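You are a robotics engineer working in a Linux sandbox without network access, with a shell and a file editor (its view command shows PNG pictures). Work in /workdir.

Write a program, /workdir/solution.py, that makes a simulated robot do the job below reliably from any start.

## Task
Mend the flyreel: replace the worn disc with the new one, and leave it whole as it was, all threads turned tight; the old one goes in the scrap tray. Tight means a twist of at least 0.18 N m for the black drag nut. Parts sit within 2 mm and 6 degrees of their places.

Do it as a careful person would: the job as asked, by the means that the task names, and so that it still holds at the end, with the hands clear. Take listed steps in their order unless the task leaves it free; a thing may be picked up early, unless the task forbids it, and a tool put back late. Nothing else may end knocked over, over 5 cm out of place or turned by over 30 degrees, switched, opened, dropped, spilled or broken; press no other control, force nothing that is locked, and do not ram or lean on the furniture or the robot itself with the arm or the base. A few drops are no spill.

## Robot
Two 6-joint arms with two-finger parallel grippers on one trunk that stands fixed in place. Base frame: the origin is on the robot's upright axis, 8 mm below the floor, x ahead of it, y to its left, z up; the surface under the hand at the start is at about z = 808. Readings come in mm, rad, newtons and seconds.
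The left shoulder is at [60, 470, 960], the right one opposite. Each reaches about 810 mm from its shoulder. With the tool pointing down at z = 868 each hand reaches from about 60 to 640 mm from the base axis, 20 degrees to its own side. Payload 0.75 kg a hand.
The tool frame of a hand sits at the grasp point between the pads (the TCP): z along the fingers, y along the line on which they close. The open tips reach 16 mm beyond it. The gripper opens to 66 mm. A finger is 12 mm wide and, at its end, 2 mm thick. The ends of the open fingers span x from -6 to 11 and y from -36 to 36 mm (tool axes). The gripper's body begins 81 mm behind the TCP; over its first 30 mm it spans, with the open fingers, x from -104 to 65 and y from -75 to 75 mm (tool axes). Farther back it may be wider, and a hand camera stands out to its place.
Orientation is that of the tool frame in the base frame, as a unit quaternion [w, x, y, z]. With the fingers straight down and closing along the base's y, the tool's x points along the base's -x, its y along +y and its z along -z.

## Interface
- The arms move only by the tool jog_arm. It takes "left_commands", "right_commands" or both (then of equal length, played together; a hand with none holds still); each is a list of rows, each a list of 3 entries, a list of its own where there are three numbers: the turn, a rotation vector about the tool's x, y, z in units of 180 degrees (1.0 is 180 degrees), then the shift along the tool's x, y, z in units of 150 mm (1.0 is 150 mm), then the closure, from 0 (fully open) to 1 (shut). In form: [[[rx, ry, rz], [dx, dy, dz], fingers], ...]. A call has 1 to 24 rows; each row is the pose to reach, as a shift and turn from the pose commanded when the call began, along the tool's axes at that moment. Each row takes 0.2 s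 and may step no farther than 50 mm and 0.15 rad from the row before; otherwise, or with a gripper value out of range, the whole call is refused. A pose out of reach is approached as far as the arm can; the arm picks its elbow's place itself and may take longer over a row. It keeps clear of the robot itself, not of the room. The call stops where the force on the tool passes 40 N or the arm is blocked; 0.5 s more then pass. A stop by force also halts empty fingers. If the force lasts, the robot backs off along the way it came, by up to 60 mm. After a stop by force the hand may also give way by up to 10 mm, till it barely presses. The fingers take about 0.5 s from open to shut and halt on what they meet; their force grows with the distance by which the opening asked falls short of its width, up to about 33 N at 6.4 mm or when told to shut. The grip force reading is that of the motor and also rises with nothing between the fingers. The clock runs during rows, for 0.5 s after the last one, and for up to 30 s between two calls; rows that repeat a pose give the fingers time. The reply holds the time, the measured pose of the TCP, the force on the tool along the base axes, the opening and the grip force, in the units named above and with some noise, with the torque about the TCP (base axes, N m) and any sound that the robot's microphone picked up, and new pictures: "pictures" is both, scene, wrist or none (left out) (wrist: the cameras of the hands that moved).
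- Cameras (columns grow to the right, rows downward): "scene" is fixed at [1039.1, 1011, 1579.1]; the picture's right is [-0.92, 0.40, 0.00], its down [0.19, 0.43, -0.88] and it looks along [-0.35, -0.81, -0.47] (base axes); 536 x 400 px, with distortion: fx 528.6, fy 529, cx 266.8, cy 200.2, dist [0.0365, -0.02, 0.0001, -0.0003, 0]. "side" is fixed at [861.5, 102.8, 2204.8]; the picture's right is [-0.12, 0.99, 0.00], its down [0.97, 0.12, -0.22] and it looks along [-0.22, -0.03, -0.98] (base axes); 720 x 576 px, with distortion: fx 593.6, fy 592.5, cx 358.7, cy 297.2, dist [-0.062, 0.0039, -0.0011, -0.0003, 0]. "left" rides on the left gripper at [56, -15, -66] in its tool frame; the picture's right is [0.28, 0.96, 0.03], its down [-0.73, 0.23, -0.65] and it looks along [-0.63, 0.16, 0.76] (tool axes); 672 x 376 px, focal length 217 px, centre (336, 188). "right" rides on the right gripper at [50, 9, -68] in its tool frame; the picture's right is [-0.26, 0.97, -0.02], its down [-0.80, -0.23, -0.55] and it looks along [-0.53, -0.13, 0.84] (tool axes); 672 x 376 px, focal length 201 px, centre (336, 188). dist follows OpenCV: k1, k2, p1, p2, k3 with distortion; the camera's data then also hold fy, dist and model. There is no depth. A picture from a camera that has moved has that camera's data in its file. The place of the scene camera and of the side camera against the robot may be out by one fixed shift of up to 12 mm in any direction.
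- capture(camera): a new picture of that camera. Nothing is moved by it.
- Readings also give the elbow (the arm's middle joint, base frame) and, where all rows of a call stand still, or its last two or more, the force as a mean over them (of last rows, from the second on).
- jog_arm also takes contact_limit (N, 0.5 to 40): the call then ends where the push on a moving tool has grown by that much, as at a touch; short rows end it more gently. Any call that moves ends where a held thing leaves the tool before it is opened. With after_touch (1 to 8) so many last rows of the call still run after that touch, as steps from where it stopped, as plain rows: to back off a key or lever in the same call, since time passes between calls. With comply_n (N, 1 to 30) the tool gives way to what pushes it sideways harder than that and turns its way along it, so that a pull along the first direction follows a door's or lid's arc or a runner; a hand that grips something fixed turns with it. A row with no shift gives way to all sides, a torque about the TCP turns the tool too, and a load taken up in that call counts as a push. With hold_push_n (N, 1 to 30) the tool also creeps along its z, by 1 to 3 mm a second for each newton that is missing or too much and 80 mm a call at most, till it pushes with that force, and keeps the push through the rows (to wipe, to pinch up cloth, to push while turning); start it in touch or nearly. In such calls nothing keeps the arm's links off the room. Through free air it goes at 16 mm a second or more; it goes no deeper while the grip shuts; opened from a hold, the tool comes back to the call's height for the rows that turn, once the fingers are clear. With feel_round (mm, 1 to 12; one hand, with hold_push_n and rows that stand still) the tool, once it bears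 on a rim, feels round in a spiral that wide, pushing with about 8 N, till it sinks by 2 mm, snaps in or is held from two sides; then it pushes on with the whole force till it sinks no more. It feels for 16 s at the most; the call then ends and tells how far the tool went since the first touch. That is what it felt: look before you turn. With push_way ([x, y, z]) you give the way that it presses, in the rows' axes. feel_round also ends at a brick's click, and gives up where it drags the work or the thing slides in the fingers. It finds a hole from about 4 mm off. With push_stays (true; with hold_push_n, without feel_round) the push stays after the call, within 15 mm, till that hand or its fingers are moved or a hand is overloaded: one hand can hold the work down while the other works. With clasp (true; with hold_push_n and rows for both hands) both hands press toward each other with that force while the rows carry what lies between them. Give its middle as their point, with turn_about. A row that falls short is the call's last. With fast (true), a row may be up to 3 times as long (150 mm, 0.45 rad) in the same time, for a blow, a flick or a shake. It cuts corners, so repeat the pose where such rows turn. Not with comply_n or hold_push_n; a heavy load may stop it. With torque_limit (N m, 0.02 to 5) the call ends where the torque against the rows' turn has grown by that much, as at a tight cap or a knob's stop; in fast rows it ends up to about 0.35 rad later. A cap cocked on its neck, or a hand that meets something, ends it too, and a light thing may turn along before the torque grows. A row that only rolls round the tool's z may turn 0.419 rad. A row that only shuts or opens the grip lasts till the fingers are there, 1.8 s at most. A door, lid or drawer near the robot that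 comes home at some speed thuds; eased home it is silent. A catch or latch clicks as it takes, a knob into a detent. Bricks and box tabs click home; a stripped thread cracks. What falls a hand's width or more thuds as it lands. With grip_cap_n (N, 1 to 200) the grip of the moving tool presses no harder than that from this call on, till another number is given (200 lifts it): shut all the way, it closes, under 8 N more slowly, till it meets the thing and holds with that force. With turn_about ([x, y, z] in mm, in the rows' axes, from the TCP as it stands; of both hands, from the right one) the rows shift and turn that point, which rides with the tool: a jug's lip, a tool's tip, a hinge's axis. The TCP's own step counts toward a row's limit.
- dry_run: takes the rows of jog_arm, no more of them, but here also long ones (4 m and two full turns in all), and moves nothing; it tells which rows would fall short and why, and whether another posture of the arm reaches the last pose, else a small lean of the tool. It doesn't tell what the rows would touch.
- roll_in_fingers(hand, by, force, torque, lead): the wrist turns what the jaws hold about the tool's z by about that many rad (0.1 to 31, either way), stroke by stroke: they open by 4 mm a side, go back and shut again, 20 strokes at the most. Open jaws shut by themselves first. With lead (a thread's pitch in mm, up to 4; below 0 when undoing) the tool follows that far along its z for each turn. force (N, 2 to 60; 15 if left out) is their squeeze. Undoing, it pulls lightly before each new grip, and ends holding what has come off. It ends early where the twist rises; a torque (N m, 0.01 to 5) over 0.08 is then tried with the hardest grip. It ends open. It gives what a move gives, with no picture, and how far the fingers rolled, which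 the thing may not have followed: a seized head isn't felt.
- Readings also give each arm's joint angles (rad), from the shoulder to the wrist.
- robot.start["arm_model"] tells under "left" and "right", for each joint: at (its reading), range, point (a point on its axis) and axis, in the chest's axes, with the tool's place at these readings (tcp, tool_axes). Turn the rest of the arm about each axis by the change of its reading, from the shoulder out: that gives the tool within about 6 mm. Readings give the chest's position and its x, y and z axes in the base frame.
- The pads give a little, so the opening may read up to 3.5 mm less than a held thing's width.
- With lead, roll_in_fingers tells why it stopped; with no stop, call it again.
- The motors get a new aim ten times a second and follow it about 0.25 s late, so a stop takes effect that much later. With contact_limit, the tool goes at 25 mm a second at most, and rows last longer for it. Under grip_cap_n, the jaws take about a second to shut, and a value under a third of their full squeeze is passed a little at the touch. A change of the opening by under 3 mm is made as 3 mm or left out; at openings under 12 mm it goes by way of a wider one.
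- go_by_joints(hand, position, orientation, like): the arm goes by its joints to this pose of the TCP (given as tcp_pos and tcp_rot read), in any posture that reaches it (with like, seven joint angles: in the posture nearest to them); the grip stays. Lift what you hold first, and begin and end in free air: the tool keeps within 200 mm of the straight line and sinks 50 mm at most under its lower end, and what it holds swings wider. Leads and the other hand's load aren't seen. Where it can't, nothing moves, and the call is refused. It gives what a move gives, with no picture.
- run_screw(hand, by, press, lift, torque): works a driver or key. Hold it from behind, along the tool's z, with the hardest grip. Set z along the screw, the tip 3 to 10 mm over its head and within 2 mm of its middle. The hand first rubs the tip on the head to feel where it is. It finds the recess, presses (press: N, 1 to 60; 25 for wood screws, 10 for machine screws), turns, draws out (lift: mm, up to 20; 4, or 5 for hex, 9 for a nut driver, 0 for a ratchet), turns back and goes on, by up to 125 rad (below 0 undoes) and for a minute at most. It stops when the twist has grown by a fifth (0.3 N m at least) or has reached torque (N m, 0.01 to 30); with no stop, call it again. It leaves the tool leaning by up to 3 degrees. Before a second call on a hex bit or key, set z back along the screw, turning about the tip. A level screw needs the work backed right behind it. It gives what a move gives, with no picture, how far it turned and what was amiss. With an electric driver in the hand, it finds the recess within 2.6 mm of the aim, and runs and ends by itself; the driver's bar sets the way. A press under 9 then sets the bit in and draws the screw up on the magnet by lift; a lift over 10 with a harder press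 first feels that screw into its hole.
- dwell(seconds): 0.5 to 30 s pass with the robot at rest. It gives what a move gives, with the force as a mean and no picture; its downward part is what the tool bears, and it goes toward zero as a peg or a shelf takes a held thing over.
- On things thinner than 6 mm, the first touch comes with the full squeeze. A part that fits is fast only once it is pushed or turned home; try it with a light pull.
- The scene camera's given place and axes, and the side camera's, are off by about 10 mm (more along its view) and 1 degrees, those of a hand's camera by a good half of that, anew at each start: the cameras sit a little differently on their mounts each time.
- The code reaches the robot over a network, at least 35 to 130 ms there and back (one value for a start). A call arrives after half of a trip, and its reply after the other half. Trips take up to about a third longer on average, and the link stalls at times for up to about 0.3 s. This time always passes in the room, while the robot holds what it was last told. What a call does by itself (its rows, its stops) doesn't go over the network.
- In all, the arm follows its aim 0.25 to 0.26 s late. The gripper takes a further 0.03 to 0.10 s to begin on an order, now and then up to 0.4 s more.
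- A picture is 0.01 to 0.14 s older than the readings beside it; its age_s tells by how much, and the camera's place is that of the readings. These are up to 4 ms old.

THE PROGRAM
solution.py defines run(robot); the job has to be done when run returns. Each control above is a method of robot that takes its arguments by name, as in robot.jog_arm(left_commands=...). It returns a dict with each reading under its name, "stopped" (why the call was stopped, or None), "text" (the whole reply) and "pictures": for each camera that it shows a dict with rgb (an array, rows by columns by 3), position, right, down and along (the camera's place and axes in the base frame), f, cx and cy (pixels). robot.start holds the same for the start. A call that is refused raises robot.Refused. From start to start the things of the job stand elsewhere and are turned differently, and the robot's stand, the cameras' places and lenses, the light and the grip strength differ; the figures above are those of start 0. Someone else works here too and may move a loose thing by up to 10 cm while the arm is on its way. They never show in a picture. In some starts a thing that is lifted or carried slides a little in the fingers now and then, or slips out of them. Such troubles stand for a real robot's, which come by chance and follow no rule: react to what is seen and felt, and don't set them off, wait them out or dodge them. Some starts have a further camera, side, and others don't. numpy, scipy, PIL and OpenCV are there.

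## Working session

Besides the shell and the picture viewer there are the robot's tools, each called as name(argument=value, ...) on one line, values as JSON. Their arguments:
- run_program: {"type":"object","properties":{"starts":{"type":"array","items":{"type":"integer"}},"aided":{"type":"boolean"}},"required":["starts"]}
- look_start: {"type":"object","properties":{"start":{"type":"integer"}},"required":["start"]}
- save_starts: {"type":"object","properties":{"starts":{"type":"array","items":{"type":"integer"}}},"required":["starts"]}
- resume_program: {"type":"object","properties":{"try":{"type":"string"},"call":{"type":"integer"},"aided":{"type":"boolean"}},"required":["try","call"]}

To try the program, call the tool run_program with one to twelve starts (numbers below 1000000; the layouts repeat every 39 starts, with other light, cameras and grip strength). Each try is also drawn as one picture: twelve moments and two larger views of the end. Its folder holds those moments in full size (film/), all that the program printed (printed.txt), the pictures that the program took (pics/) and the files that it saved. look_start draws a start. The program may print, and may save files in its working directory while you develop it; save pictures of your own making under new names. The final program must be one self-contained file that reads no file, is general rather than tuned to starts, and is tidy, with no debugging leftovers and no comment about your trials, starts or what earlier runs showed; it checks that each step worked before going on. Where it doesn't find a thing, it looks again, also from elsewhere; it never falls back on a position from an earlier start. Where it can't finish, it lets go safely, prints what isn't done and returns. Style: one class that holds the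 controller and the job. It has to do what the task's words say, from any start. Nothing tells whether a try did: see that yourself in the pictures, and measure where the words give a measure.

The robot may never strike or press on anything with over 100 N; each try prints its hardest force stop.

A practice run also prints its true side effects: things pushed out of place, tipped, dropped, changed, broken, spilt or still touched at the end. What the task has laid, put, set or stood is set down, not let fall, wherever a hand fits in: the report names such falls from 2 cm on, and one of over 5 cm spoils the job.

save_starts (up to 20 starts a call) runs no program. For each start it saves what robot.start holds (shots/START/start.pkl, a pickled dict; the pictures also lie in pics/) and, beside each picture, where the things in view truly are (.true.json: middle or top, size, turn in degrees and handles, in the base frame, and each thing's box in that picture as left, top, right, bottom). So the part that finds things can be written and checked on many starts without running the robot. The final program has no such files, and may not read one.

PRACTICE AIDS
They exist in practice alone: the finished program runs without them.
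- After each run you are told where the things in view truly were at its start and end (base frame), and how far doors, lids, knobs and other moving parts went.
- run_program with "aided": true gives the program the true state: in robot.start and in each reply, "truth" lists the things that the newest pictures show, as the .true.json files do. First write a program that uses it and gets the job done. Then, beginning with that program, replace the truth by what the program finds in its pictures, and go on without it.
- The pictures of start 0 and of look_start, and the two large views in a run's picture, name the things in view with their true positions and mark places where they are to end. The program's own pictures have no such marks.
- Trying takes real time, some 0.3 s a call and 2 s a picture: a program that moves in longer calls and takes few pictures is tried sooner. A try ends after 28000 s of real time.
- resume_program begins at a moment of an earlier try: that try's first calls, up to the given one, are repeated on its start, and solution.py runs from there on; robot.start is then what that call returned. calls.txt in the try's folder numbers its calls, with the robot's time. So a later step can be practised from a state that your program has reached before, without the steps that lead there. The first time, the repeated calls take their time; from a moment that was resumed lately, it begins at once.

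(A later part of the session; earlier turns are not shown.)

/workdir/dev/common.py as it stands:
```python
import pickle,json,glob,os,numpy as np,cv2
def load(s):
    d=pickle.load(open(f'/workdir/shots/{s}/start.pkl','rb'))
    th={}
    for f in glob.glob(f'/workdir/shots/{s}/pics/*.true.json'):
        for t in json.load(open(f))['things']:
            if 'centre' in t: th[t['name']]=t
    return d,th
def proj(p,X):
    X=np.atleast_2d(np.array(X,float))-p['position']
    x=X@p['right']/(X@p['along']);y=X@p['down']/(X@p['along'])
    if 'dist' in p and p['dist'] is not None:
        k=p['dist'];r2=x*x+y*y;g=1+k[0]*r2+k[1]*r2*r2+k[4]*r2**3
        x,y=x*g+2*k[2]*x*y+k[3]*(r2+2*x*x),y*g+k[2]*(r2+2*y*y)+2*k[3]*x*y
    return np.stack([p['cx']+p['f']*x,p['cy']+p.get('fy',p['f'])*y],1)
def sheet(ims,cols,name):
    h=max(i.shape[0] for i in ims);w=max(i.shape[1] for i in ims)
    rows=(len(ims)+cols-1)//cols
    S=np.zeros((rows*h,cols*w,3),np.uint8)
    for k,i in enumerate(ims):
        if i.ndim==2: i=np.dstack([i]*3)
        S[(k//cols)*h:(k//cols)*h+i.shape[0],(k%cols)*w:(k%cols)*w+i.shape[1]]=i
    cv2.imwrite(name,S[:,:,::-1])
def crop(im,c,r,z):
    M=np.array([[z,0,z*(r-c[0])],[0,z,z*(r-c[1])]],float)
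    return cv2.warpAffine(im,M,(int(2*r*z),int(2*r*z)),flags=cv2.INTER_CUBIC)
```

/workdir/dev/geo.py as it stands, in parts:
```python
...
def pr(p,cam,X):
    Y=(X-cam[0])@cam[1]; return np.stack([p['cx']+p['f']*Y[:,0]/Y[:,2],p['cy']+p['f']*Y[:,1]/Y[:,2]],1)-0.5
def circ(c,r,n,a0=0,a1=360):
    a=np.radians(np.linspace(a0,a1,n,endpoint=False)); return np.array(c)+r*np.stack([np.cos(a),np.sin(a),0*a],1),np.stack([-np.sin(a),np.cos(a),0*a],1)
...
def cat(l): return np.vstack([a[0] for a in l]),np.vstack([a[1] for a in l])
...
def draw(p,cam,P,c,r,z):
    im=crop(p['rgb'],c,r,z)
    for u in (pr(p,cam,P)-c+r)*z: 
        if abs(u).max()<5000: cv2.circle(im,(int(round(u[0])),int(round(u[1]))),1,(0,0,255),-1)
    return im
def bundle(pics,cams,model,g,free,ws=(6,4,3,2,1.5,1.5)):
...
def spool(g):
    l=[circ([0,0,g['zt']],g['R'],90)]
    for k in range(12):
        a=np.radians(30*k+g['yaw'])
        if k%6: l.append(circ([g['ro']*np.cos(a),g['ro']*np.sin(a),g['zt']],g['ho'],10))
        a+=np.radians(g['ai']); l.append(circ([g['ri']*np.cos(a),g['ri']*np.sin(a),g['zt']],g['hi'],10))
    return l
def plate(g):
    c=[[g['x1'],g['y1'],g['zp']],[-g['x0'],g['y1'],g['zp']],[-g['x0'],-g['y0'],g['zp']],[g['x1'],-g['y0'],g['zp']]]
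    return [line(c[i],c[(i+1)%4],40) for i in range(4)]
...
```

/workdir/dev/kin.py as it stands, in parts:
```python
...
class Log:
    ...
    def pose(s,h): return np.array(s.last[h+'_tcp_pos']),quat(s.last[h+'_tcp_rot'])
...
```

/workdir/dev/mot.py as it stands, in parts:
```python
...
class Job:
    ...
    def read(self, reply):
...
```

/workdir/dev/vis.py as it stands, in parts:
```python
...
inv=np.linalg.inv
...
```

```bash
cd /workdir; cat $(ls -d runs/* | tail -1)/out.txt | tail -n +5
```

```text
    TRUE gold fly spool [426.0, 39.0, 846.0] -1.0 0 [823.0, 869.0]
    TRUE black drag nut [426.0, 38.0, 876.0] 36.0 0 [867.0, 885.0]
    TRUE gold fly spool [426.0, 39.0, 846.0] -2.0 0 [823.0, 869.0]
    TRUE black drag nut [425.0, 41.0, 898.0] 36.0 1 [889.0, 907.0]
settle 3 [-0.6  0.5 -1.4 -0.1 -0.2  0.1]
down tcp [308.9 111.9 829.1] z [-0.1 -0.1] w 25.6 10.0 F [0.5, -1.0, 6.0] -0.05 q6 0.08 t 148.8
    TRUE black drag nut [306.0, 113.0, 818.0] -125.0 0 [808.0, 827.0]
grip tcp [308.  111.3 828.3] z [ 0.1 -0. ] w 44.8 0.0 F [1.9, -2.7, 5.0] 0.03 q6 0.08 t 150.2
    TRUE black drag nut [306.0, 113.0, 817.0] -125.0 0 [808.0, 826.0]
grip tcp [310.5 110.1 933.8] z [-0.  0.] w 65.6 0.1 F [-0.7, 0.2, -5.9] -0.01 q6 0.08 t 154.2
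spool 24
spool 27
spool 30
spool 33
spool 36
spool 39
grip tcp [401.6  55.7 920.5] z [ 12.3 -14.6] w 43.6 0.0 F [9.3, -11.2, -0.7] 0.01 q6 -1.82 t 181.6
settle 9 [ 0.  -0.2  0.8 -0.5 -0.2 -0.1]
grip tcp [429.4  37.  867.6] z [-0.2  0.4] w 29.6 33.2 F [8.3, -9.3, 1.8] 0.01 q6 0.08 t 196.4
    TRUE gold fly spool [426.0, 39.0, 846.0] -2.0 0 [823.0, 870.0]
lifted tcp [427.9  38.7 923. ] z [-0.6  0.6] w 29.6 32.7 F [-9.1, 8.2, -5.8] 0.03 q6 0.08 t 198.8
    TRUE gold fly spool [424.0, 41.0, 902.0] -2.0 0 [878.0, 925.0]
    TRUE worn disc [425.0, 40.0, 826.0] 177.0 0 [818.0, 834.0]
    TRUE fly reel frame [432.0, 40.0, 843.0] 177.0 0 [814.0, 871.0]
settle 1 [-0.8 -0.1 -1.4  0.3  0.4 -0.2]
    TRUE gold fly spool [310.0, 2.0, 848.0] -14.0 1 [824.0, 872.0]
down tcp [312.6  -0.9 853.3] z [ 0.1 -0.4] w 29.6 33.1 F [3.8, -7.7, 12.8] 0.1 q6 0.08 t 205.3
    TRUE gold fly spool [309.0, 1.0, 832.0] -14.0 0 [808.0, 855.0]
grip tcp [311.8  -1.1 851.6] z [-0.  -0.5] w 45.2 0.1 F [3.1, -6.6, 12.0] 0.01 q6 0.08 t 206.7
    TRUE gold fly spool [310.0, 1.0, 832.0] -14.0 0 [808.0, 855.0]
    TRUE worn disc [425.0, 40.0, 826.0] 177.0 0 [818.0, 834.0]
    TRUE fly reel frame [432.0, 40.0, 843.0] 177.0 0 [814.0, 871.0]
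grip tcp [314.7   0.9 953.8] z [0.1 0.2] w 66.0 0.0 F [-0.2, 0.4, -5.6] 0.05 q6 0.07 t 210.9
worn 75
worn 78
worn 81
worn 84
worn 87
worn 90
[{'name': 'worn disc', 'centre': [425.0, 40.0, 826.0], 'size': [64.0, 64.0, 16.0], 'yaw': 177.0, 'tilt': 0, 'foot_top_z': [818.0, 834.0]}, {'name': 'fly reel frame', 'centre': [432.0, 40.0, 843.0], 'size': [113.0, 98.0, 57.0], 'yaw': 177.0, 'tilt': 0, 'foot_top_z': [814.0, 871.0]}]
```

```bash
cd /workdir; python -c "
import sys;sys.path.insert(0,'dev')
from common import *
import pickle
l=pickle.load(open('runs/015_start0/log.pkl','rb'))
ids=[i for i,x in enumerate(l) if x[0]=='capture' and x[1]['camera']=='left'];print(ids)
sheet([l[i][2]['pictures']['left']['rgb'] for i in (75,78,81,84,87,90)],2,'v/a.png')
sheet([l[i][2]['pictures']['left']['rgb'][:300,130:540] for i in ids if i<75 and i not in (24,27,30,33,36,39)],4,'v/b.png')
"
```

```text
[4, 6, 12, 15, 18, 24, 27, 30, 33, 36, 39, 52, 55, 58, 62, 66, 69, 75, 78, 81, 84, 87, 90]
```

View /workdir/v/a.png

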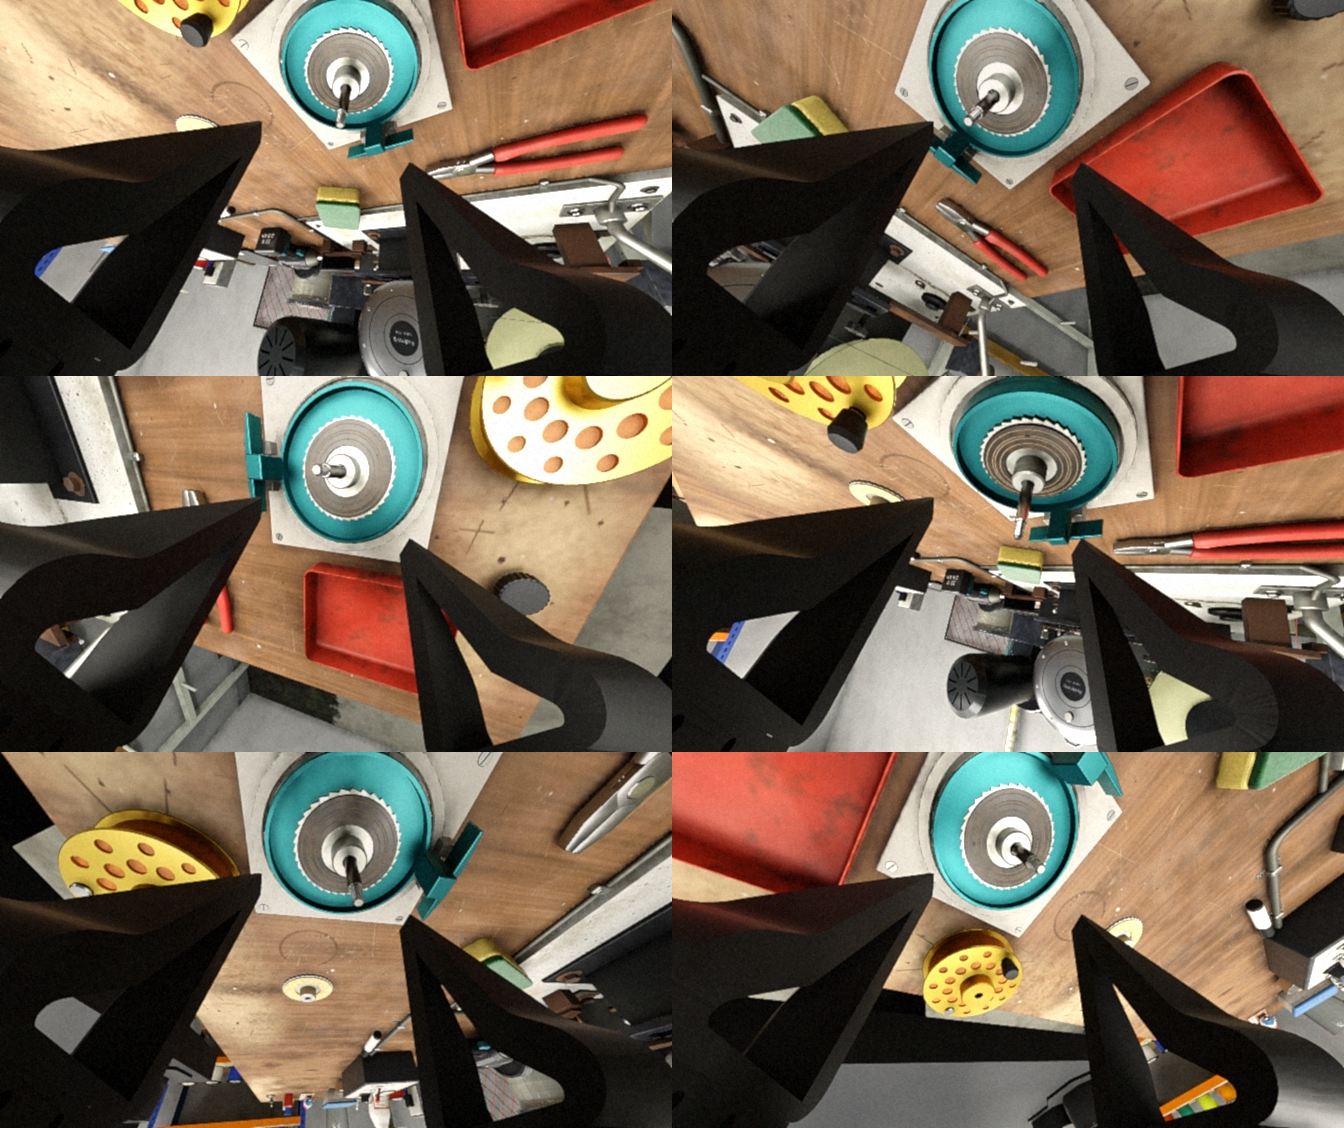

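View /workdir/v/b.png

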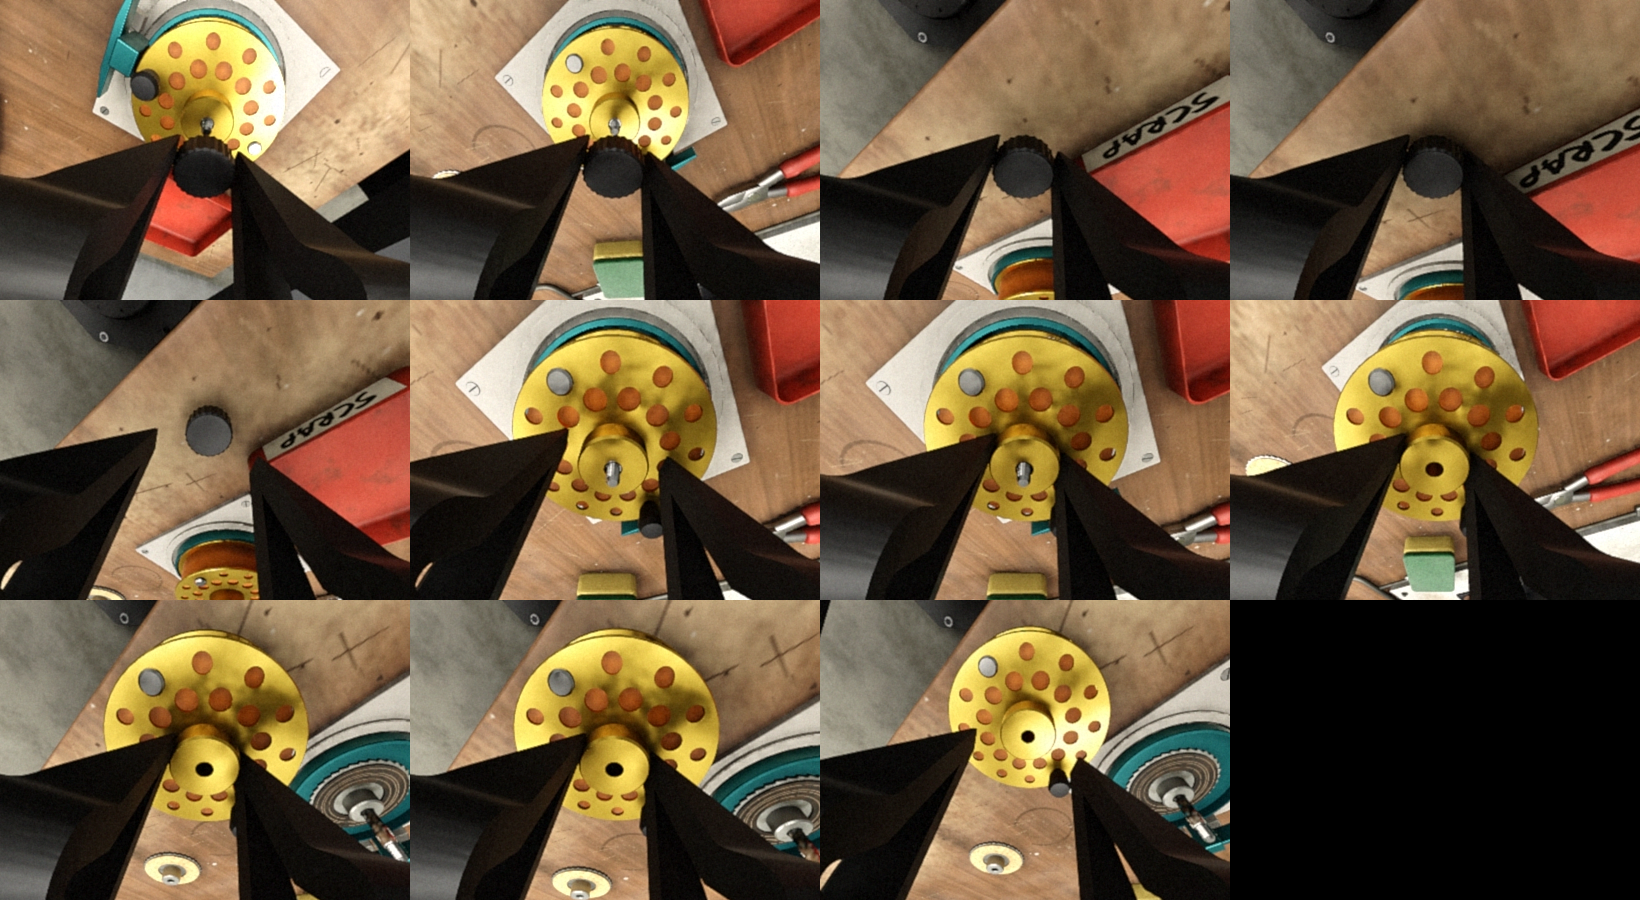

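```bash
cd /workdir; cat dev/geo.py; python -c "
import sys;sys.path.insert(0,'dev')
from common import *
import pickle
l=pickle.load(open('runs/015_start0/log.pkl','rb'))
g=lambda i:l[i][2]['pictures']['left']['rgb']
sheet([crop(g(84),(362,95),95,4),crop(g(87),(352,85),95,4),crop(g(52),(333,165),47.5,8),crop(g(6),(333,155),47.5,8)],2,'v/a.png')
"
```

```text
from common import *
from kin import *
from scipy.optimize import least_squares
from scipy import ndimage as ni
np.set_printoptions(suppress=True,linewidth=200,precision=2)
def campose(p):
    return np.array(p['position']),Ro.from_matrix(np.array([p['right'],p['down'],p['along']]).T).as_matrix()
def pr(p,cam,X):
    Y=(X-cam[0])@cam[1]; return np.stack([p['cx']+p['f']*Y[:,0]/Y[:,2],p['cy']+p['f']*Y[:,1]/Y[:,2]],1)-0.5
def circ(c,r,n,a0=0,a1=360):
    a=np.radians(np.linspace(a0,a1,n,endpoint=False)); return np.array(c)+r*np.stack([np.cos(a),np.sin(a),0*a],1),np.stack([-np.sin(a),np.cos(a),0*a],1)
def line(a,b,n):
    a=np.array(a,float);b=np.array(b,float);t=(np.arange(n)+.5)[:,None]/n; return a+(b-a)*t,np.tile((b-a)/np.linalg.norm(b-a),(n,1))
def cat(l): return np.vstack([a[0] for a in l]),np.vstack([a[1] for a in l])
def edges(p,cam,P,T,w):
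    if 'lab' not in p:
        p['lab']=cv2.GaussianBlur(cv2.cvtColor(p['rgb'].astype(np.float32)/255,cv2.COLOR_RGB2Lab),(0,0),0.6)
    u=pr(p,cam,P);t=pr(p,cam,P+0.1*T)-u;t/=np.linalg.norm(t,axis=1)[:,None];n=np.stack([t[:,1],-t[:,0]],1)
    o=np.arange(-w-1,w+1.01,0.25);g=(u[:,None]+n[:,None]*o[None,:,None]).astype(np.float32)
    S=cv2.remap(p['lab'],g[...,0],g[...,1],cv2.INTER_CUBIC)
    G=np.linalg.norm(S[:,8:]-S[:,:-8],axis=2);o=o[4:-4]
    k=(G*np.exp(-0.5*(o/w)**2)).argmax(1);st=G[np.arange(len(k)),k]
    ok=(st>8)&(u[:,0]>w+2)&(u[:,1]>w+2)&(u[:,0]<669-w)&(u[:,1]<373-w)&(k>0)&(k<len(o)-1)
    return u+n*o[k][:,None],n,ok
def draw(p,cam,P,c,r,z):
    im=crop(p['rgb'],c,r,z)
    for u in (pr(p,cam,P)-c+r)*z: 
        if abs(u).max()<5000: cv2.circle(im,(int(round(u[0])),int(round(u[1]))),1,(0,0,255),-1)
    return im
def bundle(pics,cams,model,g,free,ws=(6,4,3,2,1.5,1.5)):
    for w in ws:
        E=[edges(p,c,*model(g,i),w) for i,(p,c) in enumerate(zip(pics,cams))]
        def un(x):
            g2=dict(g);g2.update({k:g[k]+v for k,v in zip(free,x)});x=x[len(free):].reshape(-1,6)
            return g2,[(c[0]+d[:3],rot(d[3:]/100)@c[1]) for c,d in zip(cams,x)]
        def f(x):
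            g2,cs=un(x)
            return np.concatenate([(((pr(p,c,model(g2,i)[0])-e[0])*e[1]).sum(1))[e[2]] for i,(p,c,e) in enumerate(zip(pics,cs,E))]+[x*0.02])
        r=least_squares(f,np.zeros(len(free)+6*len(cams)),loss='cauchy',f_scale=w/5,max_nfev=15)
        g,cams=un(r.x)
    print('med',np.median(np.abs(r.fun)),{k:round(float(g[k]),2) for k in free})
    return g,cams
def spool(g):
    l=[circ([0,0,g['zt']],g['R'],90)]
    for k in range(12):
        a=np.radians(30*k+g['yaw'])
        if k%6: l.append(circ([g['ro']*np.cos(a),g['ro']*np.sin(a),g['zt']],g['ho'],10))
        a+=np.radians(g['ai']); l.append(circ([g['ri']*np.cos(a),g['ri']*np.sin(a),g['zt']],g['hi'],10))
    return l
def plate(g):
    c=[[g['x1'],g['y1'],g['zp']],[-g['x0'],g['y1'],g['zp']],[-g['x0'],-g['y0'],g['zp']],[g['x1'],-g['y0'],g['zp']]]
    return [line(c[i],c[(i+1)%4],40) for i in range(4)]
def omap(p,sig=1.5):
    key=('om',sig)
    if key not in p:
        lab=cv2.GaussianBlur(cv2.cvtColor(p['rgb'].astype(np.float32)/255,cv2.COLOR_RGB2Lab),(0,0),0.9)
        gx=cv2.Sobel(lab,cv2.CV_32F,1,0)/8;gy=cv2.Sobel(lab,cv2.CV_32F,0,1)/8
        a=(gx*gx-gy*gy).sum(2);b=2*(gx*gy).sum(2);m=np.hypot(a,b)+16
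        p[key]=cv2.GaussianBlur(np.dstack([a/m,b/m]),(0,0),sig)
    return p[key]
def search(p,cam,P,T,rx=16,st=1.5,zs=(-9,-6,-3,0,3,6,9),yaws=(-6,-3,0,3,6)):
    M=omap(p);best=(-1,)
    a=np.arange(-rx,rx+.1,st);D=np.stack(np.meshgrid(a,a,zs),-1).reshape(-1,3)
    for y in yaws:
        Q=rot([0,0,np.radians(y)]);c=(Q@cam[0],Q@cam[1])
        t=pr(p,c,P+.1*T)-pr(p,c,P);an=2*np.arctan2(t[:,1],t[:,0])
        u=pr(p,c,(P[None]+D[:,None]).reshape(-1,3)).reshape(len(D),-1,2).astype(np.float32)
        S=cv2.remap(M,u[...,0],u[...,1],cv2.INTER_LINEAR)
        s=-(S[...,0]*np.cos(an)+S[...,1]*np.sin(an)).mean(1);k=s.argmax()
        if s[k]>best[0]: best=(s[k],(c[0]-D[k],c[1]))
    return best
```

View /workdir/v/a.png

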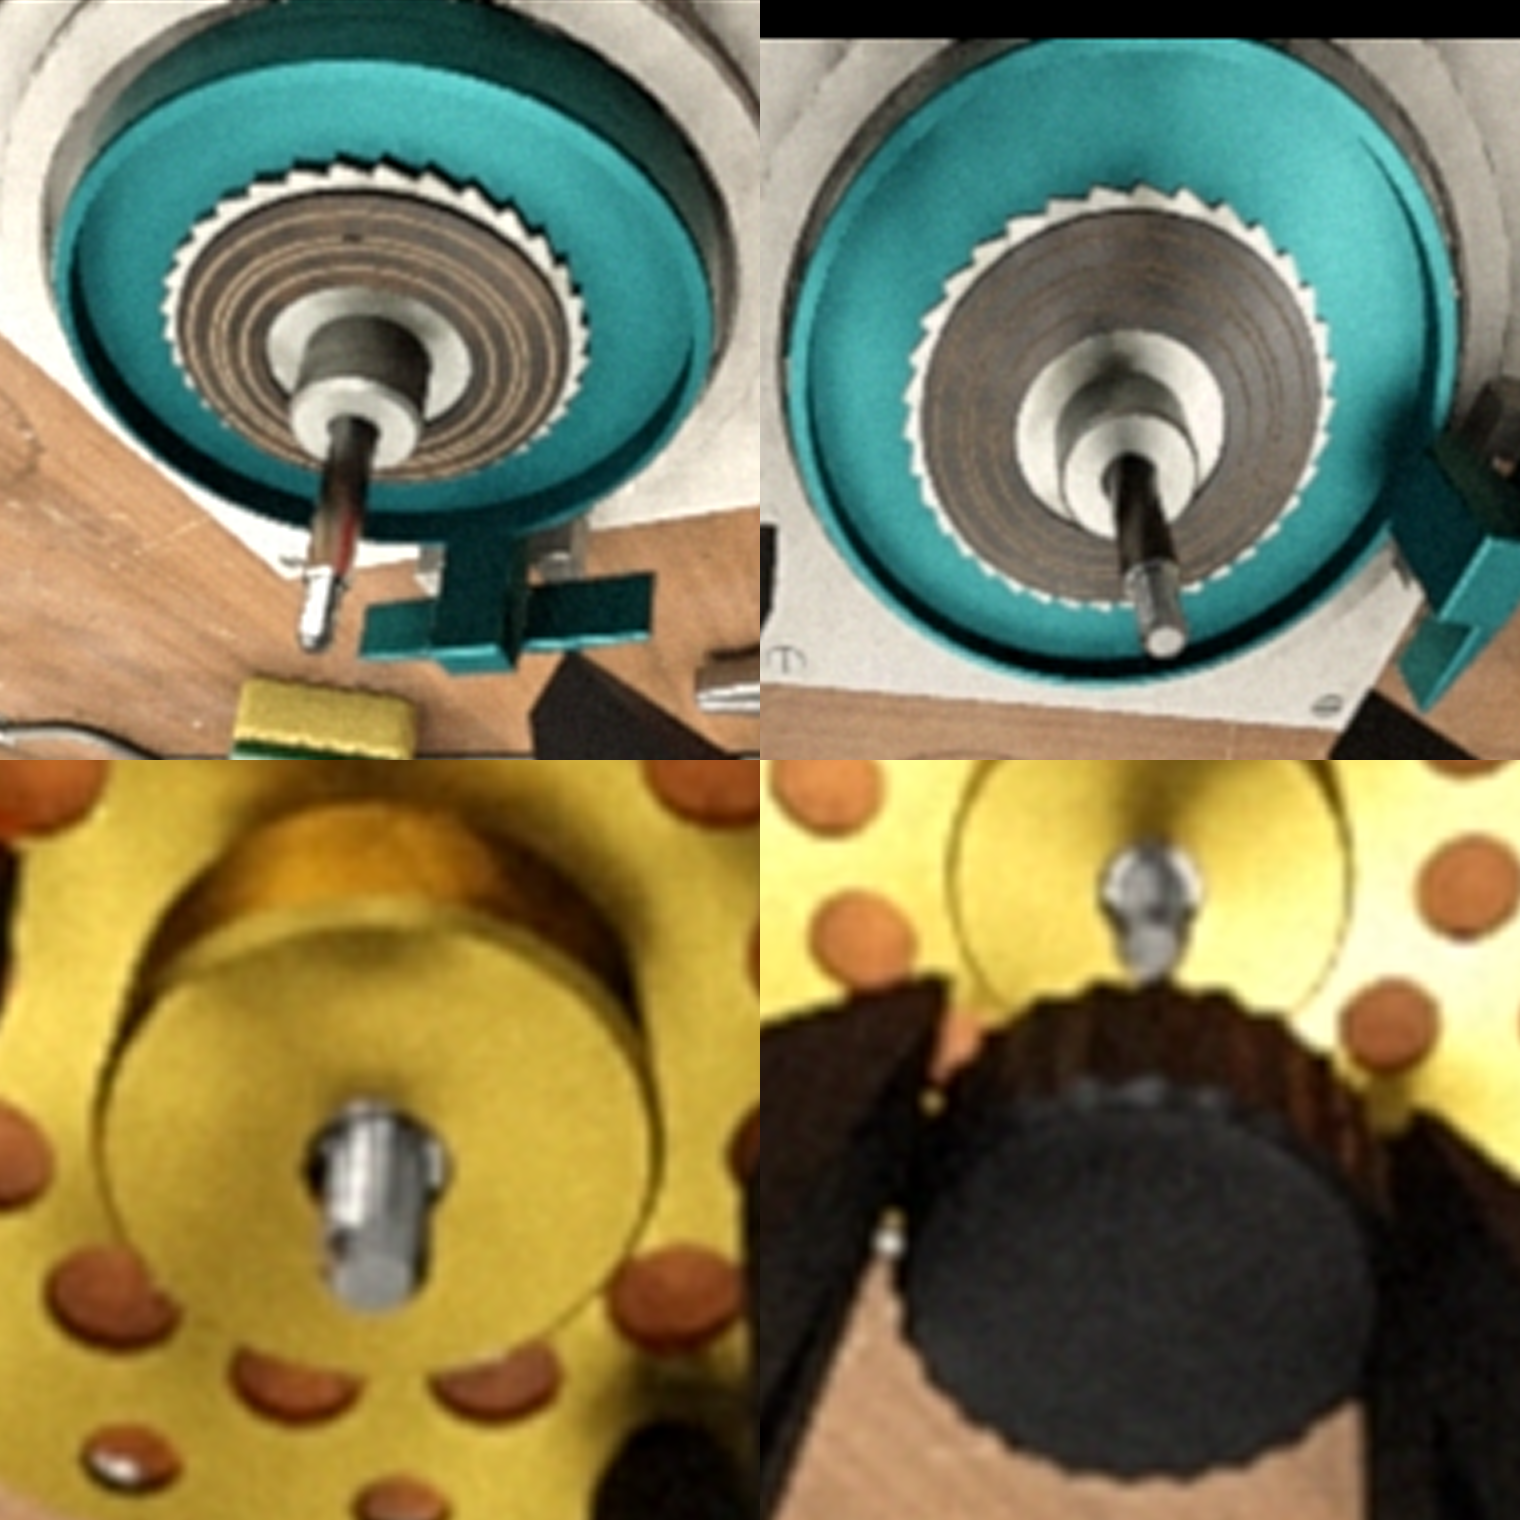

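```bash
cd /workdir; cat > dev/d.py <<'E'
import sys;sys.path.insert(0,'/workdir/dev')
import geo,pickle,job1
from geo import *
import vis,mot
l=pickle.load(open('runs/015_start0/log.pkl','rb'))
j=job1.Job.__new__(job1.Job);j.__dict__.update(pickle.load(open('/workdir/dev/state010.pkl','rb')));a=j.arms['left']
def cams(ids):
    o=[]
    for i in ids:
        j.read(l[i-1][2]);T=vis.inv(j.reel)@a.pose@a.mount;o.append((T[:3,3],T[:3,:3]))
    return o
ids=(75,78,81,84,87,90);pics=[l[i][2]['pictures']['left'] for i in ids];cs=cams(ids)
g=dict(x0=63.8,x1=67,y0=63.4,y1=63.4,zp=-37,Ro=49,Ri=46.5,zr=-24,co=28.5,ci=13.5,zc=-29,hr=9,zh=-17,dx=-1,dy=1,tr=1.8,zt=20.3)
def mod(g,i):
    c=lambda z:[g['dx'],g['dy'],g[z]]
    P,T=cat(plate(g)+[circ(c('zr'),g['Ro'],90),circ(c('zr'),g['Ri'],90),circ(c('zc'),g['co'],90),circ(c('zc'),g['ci'],50),circ(c('zh'),g['hr'],40),circ(c('zt'),g['tr'],12)])
    return P,T
g,cs=bundle(pics,cs,mod,g,['zr','co','ci','zc','hr','zh','dx','dy'],(5,4,3,2))
g,cs=bundle(pics,cs,mod,g,['Ro','Ri','zr','co','ci','zc','hr','zh','dx','dy','tr','zt'],(2,1.5,1.5))
print([np.round(c[0]-d[0],1) for c,d in zip(cs,cams(ids))])
sheet([draw(p,c,mod(g,0)[0],pr(p,c,np.array([[0,0,-15.]]))[0],90,3) for p,c in zip(pics,cs)],3,'v/a.png')
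ids=(24,27,30,33,36,39);pics=[l[i][2]['pictures']['left'] for i in ids];cs=cams(ids)
g=dict(zt=0,R=45.3,yaw=0,ro=37.6,ho=3.55,ri=25.67,hi=4.5,ai=15,br=15.3,bz=10,bb=15.3,bore=3.8)
def mod(g,i): return cat(spool(g)+[circ([0,0,g['bz']],g['br'],50),circ([0,0,g['bz']],g['bore'],16)])
g,cs=bundle(pics,cs,mod,g,['br','bz','bore'],(5,4,3,2,1.5))
E
python dev/d.py
```

```text
med 0.23298730075760724 {'zr': -24.93, 'co': 30.83, 'ci': 16.08, 'zc': -28.84, 'hr': 9.72, 'zh': -16.38, 'dx': -1.86, 'dy': 1.69}
med 0.21593946161574212 {'Ro': 49.13, 'Ri': 47.08, 'zr': -25.74, 'co': 30.94, 'ci': 16.14, 'zc': -29.19, 'hr': 9.69, 'zh': -16.71, 'dx': -1.59, 'dy': 1.48, 'tr': 2.07, 'zt': 20.52}
[array([-0.2,  0.3,  0.6]), array([-0.3,  0.4, -0.1]), array([-0.1,  0.2,  0.1]), array([-0.6,  0.5, -0.4]), array([-0.4,  0.8, -0.3]), array([0. , 0.9, 0.4])]
med 0.018483955216440077 {'br': 14.24, 'bz': 11.19, 'bore': 3.77}
```

View /workdir/v/a.png

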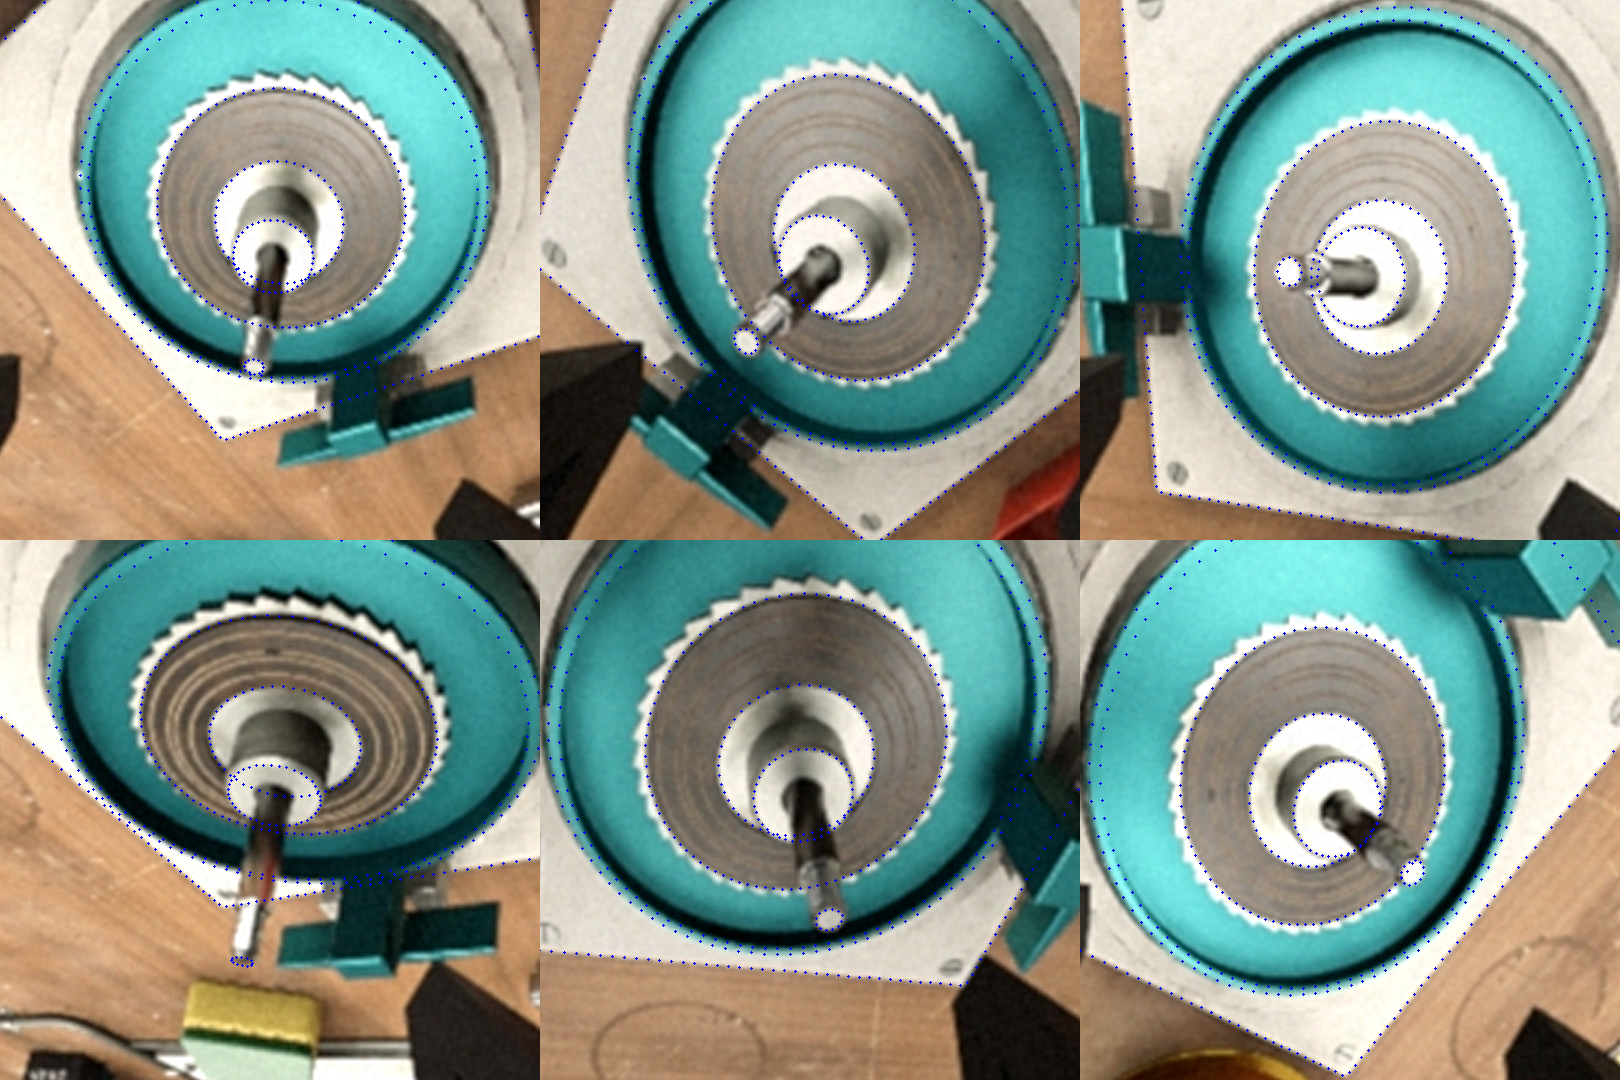

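save_starts(starts=[39,40,41,78,117,500,501,502,503,504,505,506,507,508,509,510,90001,90002,90003,90004])

```text
shots/39: start.pkl, pics/000_scene.true.json, pics/000_right.true.json, pics/000_left.true.json, pics/000_side.true.json
shots/40: start.pkl, pics/000_scene.true.json, pics/000_right.true.json, pics/000_left.true.json, pics/000_side.true.json
shots/41: start.pkl, pics/000_scene.true.json, pics/000_right.true.json, pics/000_left.true.json, pics/000_side.true.json
shots/78: start.pkl, pics/000_scene.true.json, pics/000_right.true.json, pics/000_left.true.json, pics/000_side.true.json
shots/117: start.pkl, pics/000_scene.true.json, pics/000_right.true.json, pics/000_left.true.json, pics/000_side.true.json
shots/500: start.pkl, pics/000_scene.true.json, pics/000_right.true.json, pics/000_left.true.json, pics/000_side.true.json
shots/501: start.pkl, pics/000_scene.true.json, pics/000_right.true.json, pics/000_left.true.json, pics/000_side.true.json
shots/502: start.pkl, pics/000_scene.true.json, pics/000_right.true.json, pics/000_left.true.json, pics/000_side.true.json
shots/503: start.pkl, pics/000_scene.true.json, pics/000_right.true.json, pics/000_left.true.json, pics/000_side.true.json
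shots/504: start.pkl, pics/000_scene.true.json, pics/000_right.true.json, pics/000_left.true.json, pics/000_side.true.json
shots/505: start.pkl, pics/000_scene.true.json, pics/000_right.true.json, pics/000_left.true.json, pics/000_side.true.json
shots/506: start.pkl, pics/000_scene.true.json, pics/000_right.true.json, pics/000_left.true.json, pics/000_side.true.json
shots/507: start.pkl, pics/000_scene.true.json, pics/000_right.true.json, pics/000_left.true.json, pics/000_side.true.json
shots/508: start.pkl, pics/000_scene.true.json, pics/000_right.true.json, pics/000_left.true.json, pics/000_side.true.json
shots/509: start.pkl, pics/000_scene.true.json, pics/000_right.true.json, pics/000_left.true.json, pics/000_side.true.json
shots/510: start.pkl, pics/000_scene.true.json, pics/000_right.true.json, pics/000_left.true.json, pics/000_side.true.json
shots/90001: start.pkl, pics/000_scene.true.json, pics/000_right.true.json, pics/000_left.true.json, pics/000_side.true.json
shots/90002: start.pkl, pics/000_scene.true.json, pics/000_right.true.json, pics/000_left.true.json, pics/000_side.true.json
shots/90003: start.pkl, pics/000_scene.true.json, pics/000_right.true.json, pics/000_left.true.json, pics/000_side.true.json
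shots/90004: start.pkl, pics/000_scene.true.json, pics/000_right.true.json, pics/000_left.true.json, pics/000_side.true.json
```

```bash
cd /workdir; python -c "
import sys;sys.path.insert(0,'dev')
from common import *
for s in sorted(map(int,os.listdir('shots')),key=lambda s:(s%39,s)):
    d,t=load(s);c=np.array(t['gold fly spool']['centre'])
    f=lambda n:(' %4d %4d'%tuple((np.array(t[n]['centre'])-c)[:2])+'/%4d'%t[n]['yaw']) if n in t else ' '*15
    print('%5d %2d'%(s,s%39),'S' if 'side' in d['pictures'] else '-','%4d %4d %4d'%tuple(c),'|',f('new disc')[:10],t['new disc']['tilt'],t['new disc']['size'][0],'|',f('scrap tray'),t['scrap tray']['size'][:2],f('pliers'),f('sponge')[:10])
"
```

```text
Traceback (most recent call last):
  File "<string>", line 7, in <module>
    print('%5d %2d'%(s,s%39),'S' if 'side' in d['pictures'] else '-','%4d %4d %4d'%tuple(c),'|',f('new disc')[:10],t['new disc']['tilt'],t['new disc']['size'][0],'|',f('scrap tray'),t['scrap tray']['size'][:2],f('pliers'),f('sponge')[:10])
                                                                                                                                                                                                                              ~^^^^^^^^^^
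  File "<string>", line 6, in <lambda>
    f=lambda n:(' %4d %4d'%tuple((np.array(t[n]['centre'])-c)[:2])+'/%4d'%t[n]['yaw']) if n in t else ' '*15
                                                                          ~~~~^^^^^^^
KeyError: 'yaw'
```

```bash
cd /workdir; python -c "
import sys;sys.path.insert(0,'dev')
from common import *
for s in sorted(map(int,os.listdir('shots')),key=lambda s:(s%39,s)):
    d,t=load(s);c=np.array(t['gold fly spool']['centre'])
    f=lambda n:('%d,%d'%tuple((np.array(t[n]['centre'])-c)[:2])) if n in t else '-'
    print(s,'' if 'side' in d['pictures'] else 'NOSIDE','%d,%d'%tuple(c[:2]),'%d'%t['gold fly spool']['yaw'],'D',f('new disc'),t['new disc']['tilt'] or '','T',f('scrap tray'),'%d'%t['scrap tray']['yaw'],'P',f('pliers'),'S',f('sponge'))
"
```

```text
0  427,38 -2 D -19,-191  T -32,122 -93 P 149,98 S 184,-128
39  427,38 -2 D -19,-191  T -32,122 -93 P 149,98 S 184,-128
78  427,38 -2 D -19,-191  T -32,122 -93 P 149,98 S 184,-128
117  427,38 -2 D -19,-191  T -32,122 -93 P 149,98 S 184,-128
507  427,39 -2 D -19,-192  T -32,121 -92 P 149,98 S 184,-129
1  417,81 3 D -62,-193  T -2,125 -93 P 156,100 S 196,-100
40  417,81 3 D -62,-193  T -2,125 -93 P 156,100 S 196,-101
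508  417,81 3 D -62,-193  T -2,125 -93 P 156,100 S 196,-101
2  476,91 2 D 21,-232  T -44,139 -75 P 146,120 S -
41  476,91 2 D 21,-232  T -44,139 -75 P - S 186,-121
509  476,91 2 D 21,-232  T -44,139 -75 P 146,120 S 186,-121
3  399,-71 -2 D -6,-153  T 17,159 -96 P 185,104 S 174,-130
510  399,-71 -2 D -6,-153  T 17,159 -96 P 185,104 S 174,-130
4  389,-11 1 D 53,-149  T -37,147 -100 P 153,114 S 179,-141
5  404,-47 4 D -66,-248  T -14,155 -84 P 174,104 S 194,-47
6  400,-94 -1 D 5,-147  T 42,149 -114 P 166,74 S 186,-129
7  396,21 -3 D -97,-164  T 22,162 -95 P 187,118 S 211,-122
8  447,-121 -6 D -57,-187  T 11,152 -88 P 154,86 S 193,-126
9  377,38 3 D 49,-172  T 7,168 -86 P 183,76 S 179,-131
10  419,50 4 D 63,-247  T 38,153 -95 P 166,90 S 193,-100
11  430,-19 5 D -35,-162  T -62,145 -58 P 160,144 S 187,-47
12  435,-42 -7 D -33,-178  T -11,137 -95 P 176,117 S 196,-99
13  466,-89 -6 D 45,-118  T 41,159 -99 P 190,118 S 172,-126
14  427,-11 10 D -48,-177  T -31,131 -73 P 135,145 S 209,-92
15  394,-39 0 D 17,-145  T -7,126 -93 P 146,123 S 204,-125
16  399,117 5 D -12,-156  T 12,158 -81 P 168,90 S 207,-108
17  435,-91 -5 D 78,-212  T -84,-108 80 P 171,64 S -
18  404,15 6 D 43,-173  T -53,124 -93 P 142,99 S 186,-55
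19  410,41 5 D -49,-184  T -39,136 -68 P 149,132 S 204,-61
20  405,-105 -3 D -70,-155  T 50,164 -96 P 181,110 S 193,-112
21  405,-68 2 D 56,-144  T -17,167 -93 P 161,81 S 189,-100
22  389,98 3 D 49,-153  T -63,126 -87 P 156,142 S 213,-86
23  402,-8 -3 D -72,-206  T -24,144 -49 P 152,82 S 166,-119
24  429,11 7 D 7,-190  T -27,135 -82 P 134,113 S 212,-89
25  377,46 1 D 34,-143  T -81,167 -92 P 183,93 S 194,-122
26  385,18 -4 D 25,-150  T 39,159 -94 P 172,102 S 210,-139
27  459,58 -2 D 17,-147  T 45,146 -81 P 160,76 S -
28  430,-138 -4 D -92,-176  T -65,129 -79 P 164,74 S 168,-89
90001  429,-138 -4 D -91,-176  T -64,129 -79 P 165,74 S 169,-89
29  410,78 5 D 46,-179  T 25,152 -84 P 168,122 S 219,-107
90002  410,78 5 D 46,-179  T 25,152 -84 P 168,122 S 219,-107
30  414,-11 3 D -16,-177  T -4,139 -88 P 156,125 S 186,-69
90003  414,-11 3 D -16,-177  T -4,139 -88 P 156,125 S 186,-69
31  415,18 3 D 30,-173  T -43,127 -73 P 159,70 S 209,-98
90004  415,18 3 D 30,-173  T -43,127 -73 P 159,70 S 209,-98
32  411,-57 4 D 9,-160  T -40,129 -81 P 179,89 S 205,-75
500  411,-57 4 D 9,-160  T -40,129 -81 P 179,89 S 205,-75
33  410,8 -8 D 50,-179  T -52,122 -102 P 185,104 S 182,-118
501  410,8 -8 D 50,-179  T -52,122 -102 P 186,104 S 182,-118
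34  424,-26 6 D 36,-169  T 3,153 -76 P 132,143 S 165,-46
502  424,-26 6 D 36,-169  T 3,153 -76 P 132,143 S 165,-46
35  432,-32 7 D 32,-167  T -81,134 -86 P 161,124 S 191,-112
503  432,-32 7 D 32,-167  T -81,134 -86 P 161,124 S 191,-112
36  482,111 3 D 51,-230  T 41,144 -92 P 142,96 S -
504  482,111 3 D 51,-230  T 41,144 -92 P 142,96 S -
37  391,-1 4 D -38,-178  T 26,141 -71 P 144,92 S 224,-120
505  391,-1 4 D -38,-178  T 26,141 -71 P 144,92 S 224,-120
38  417,-10 -5 D -76,-182  T -43,165 -93 P 167,103 S 197,-70
506  417,-10 -5 D -76,-182  T -43,165 -93 P 167,103 S 197,-70
```

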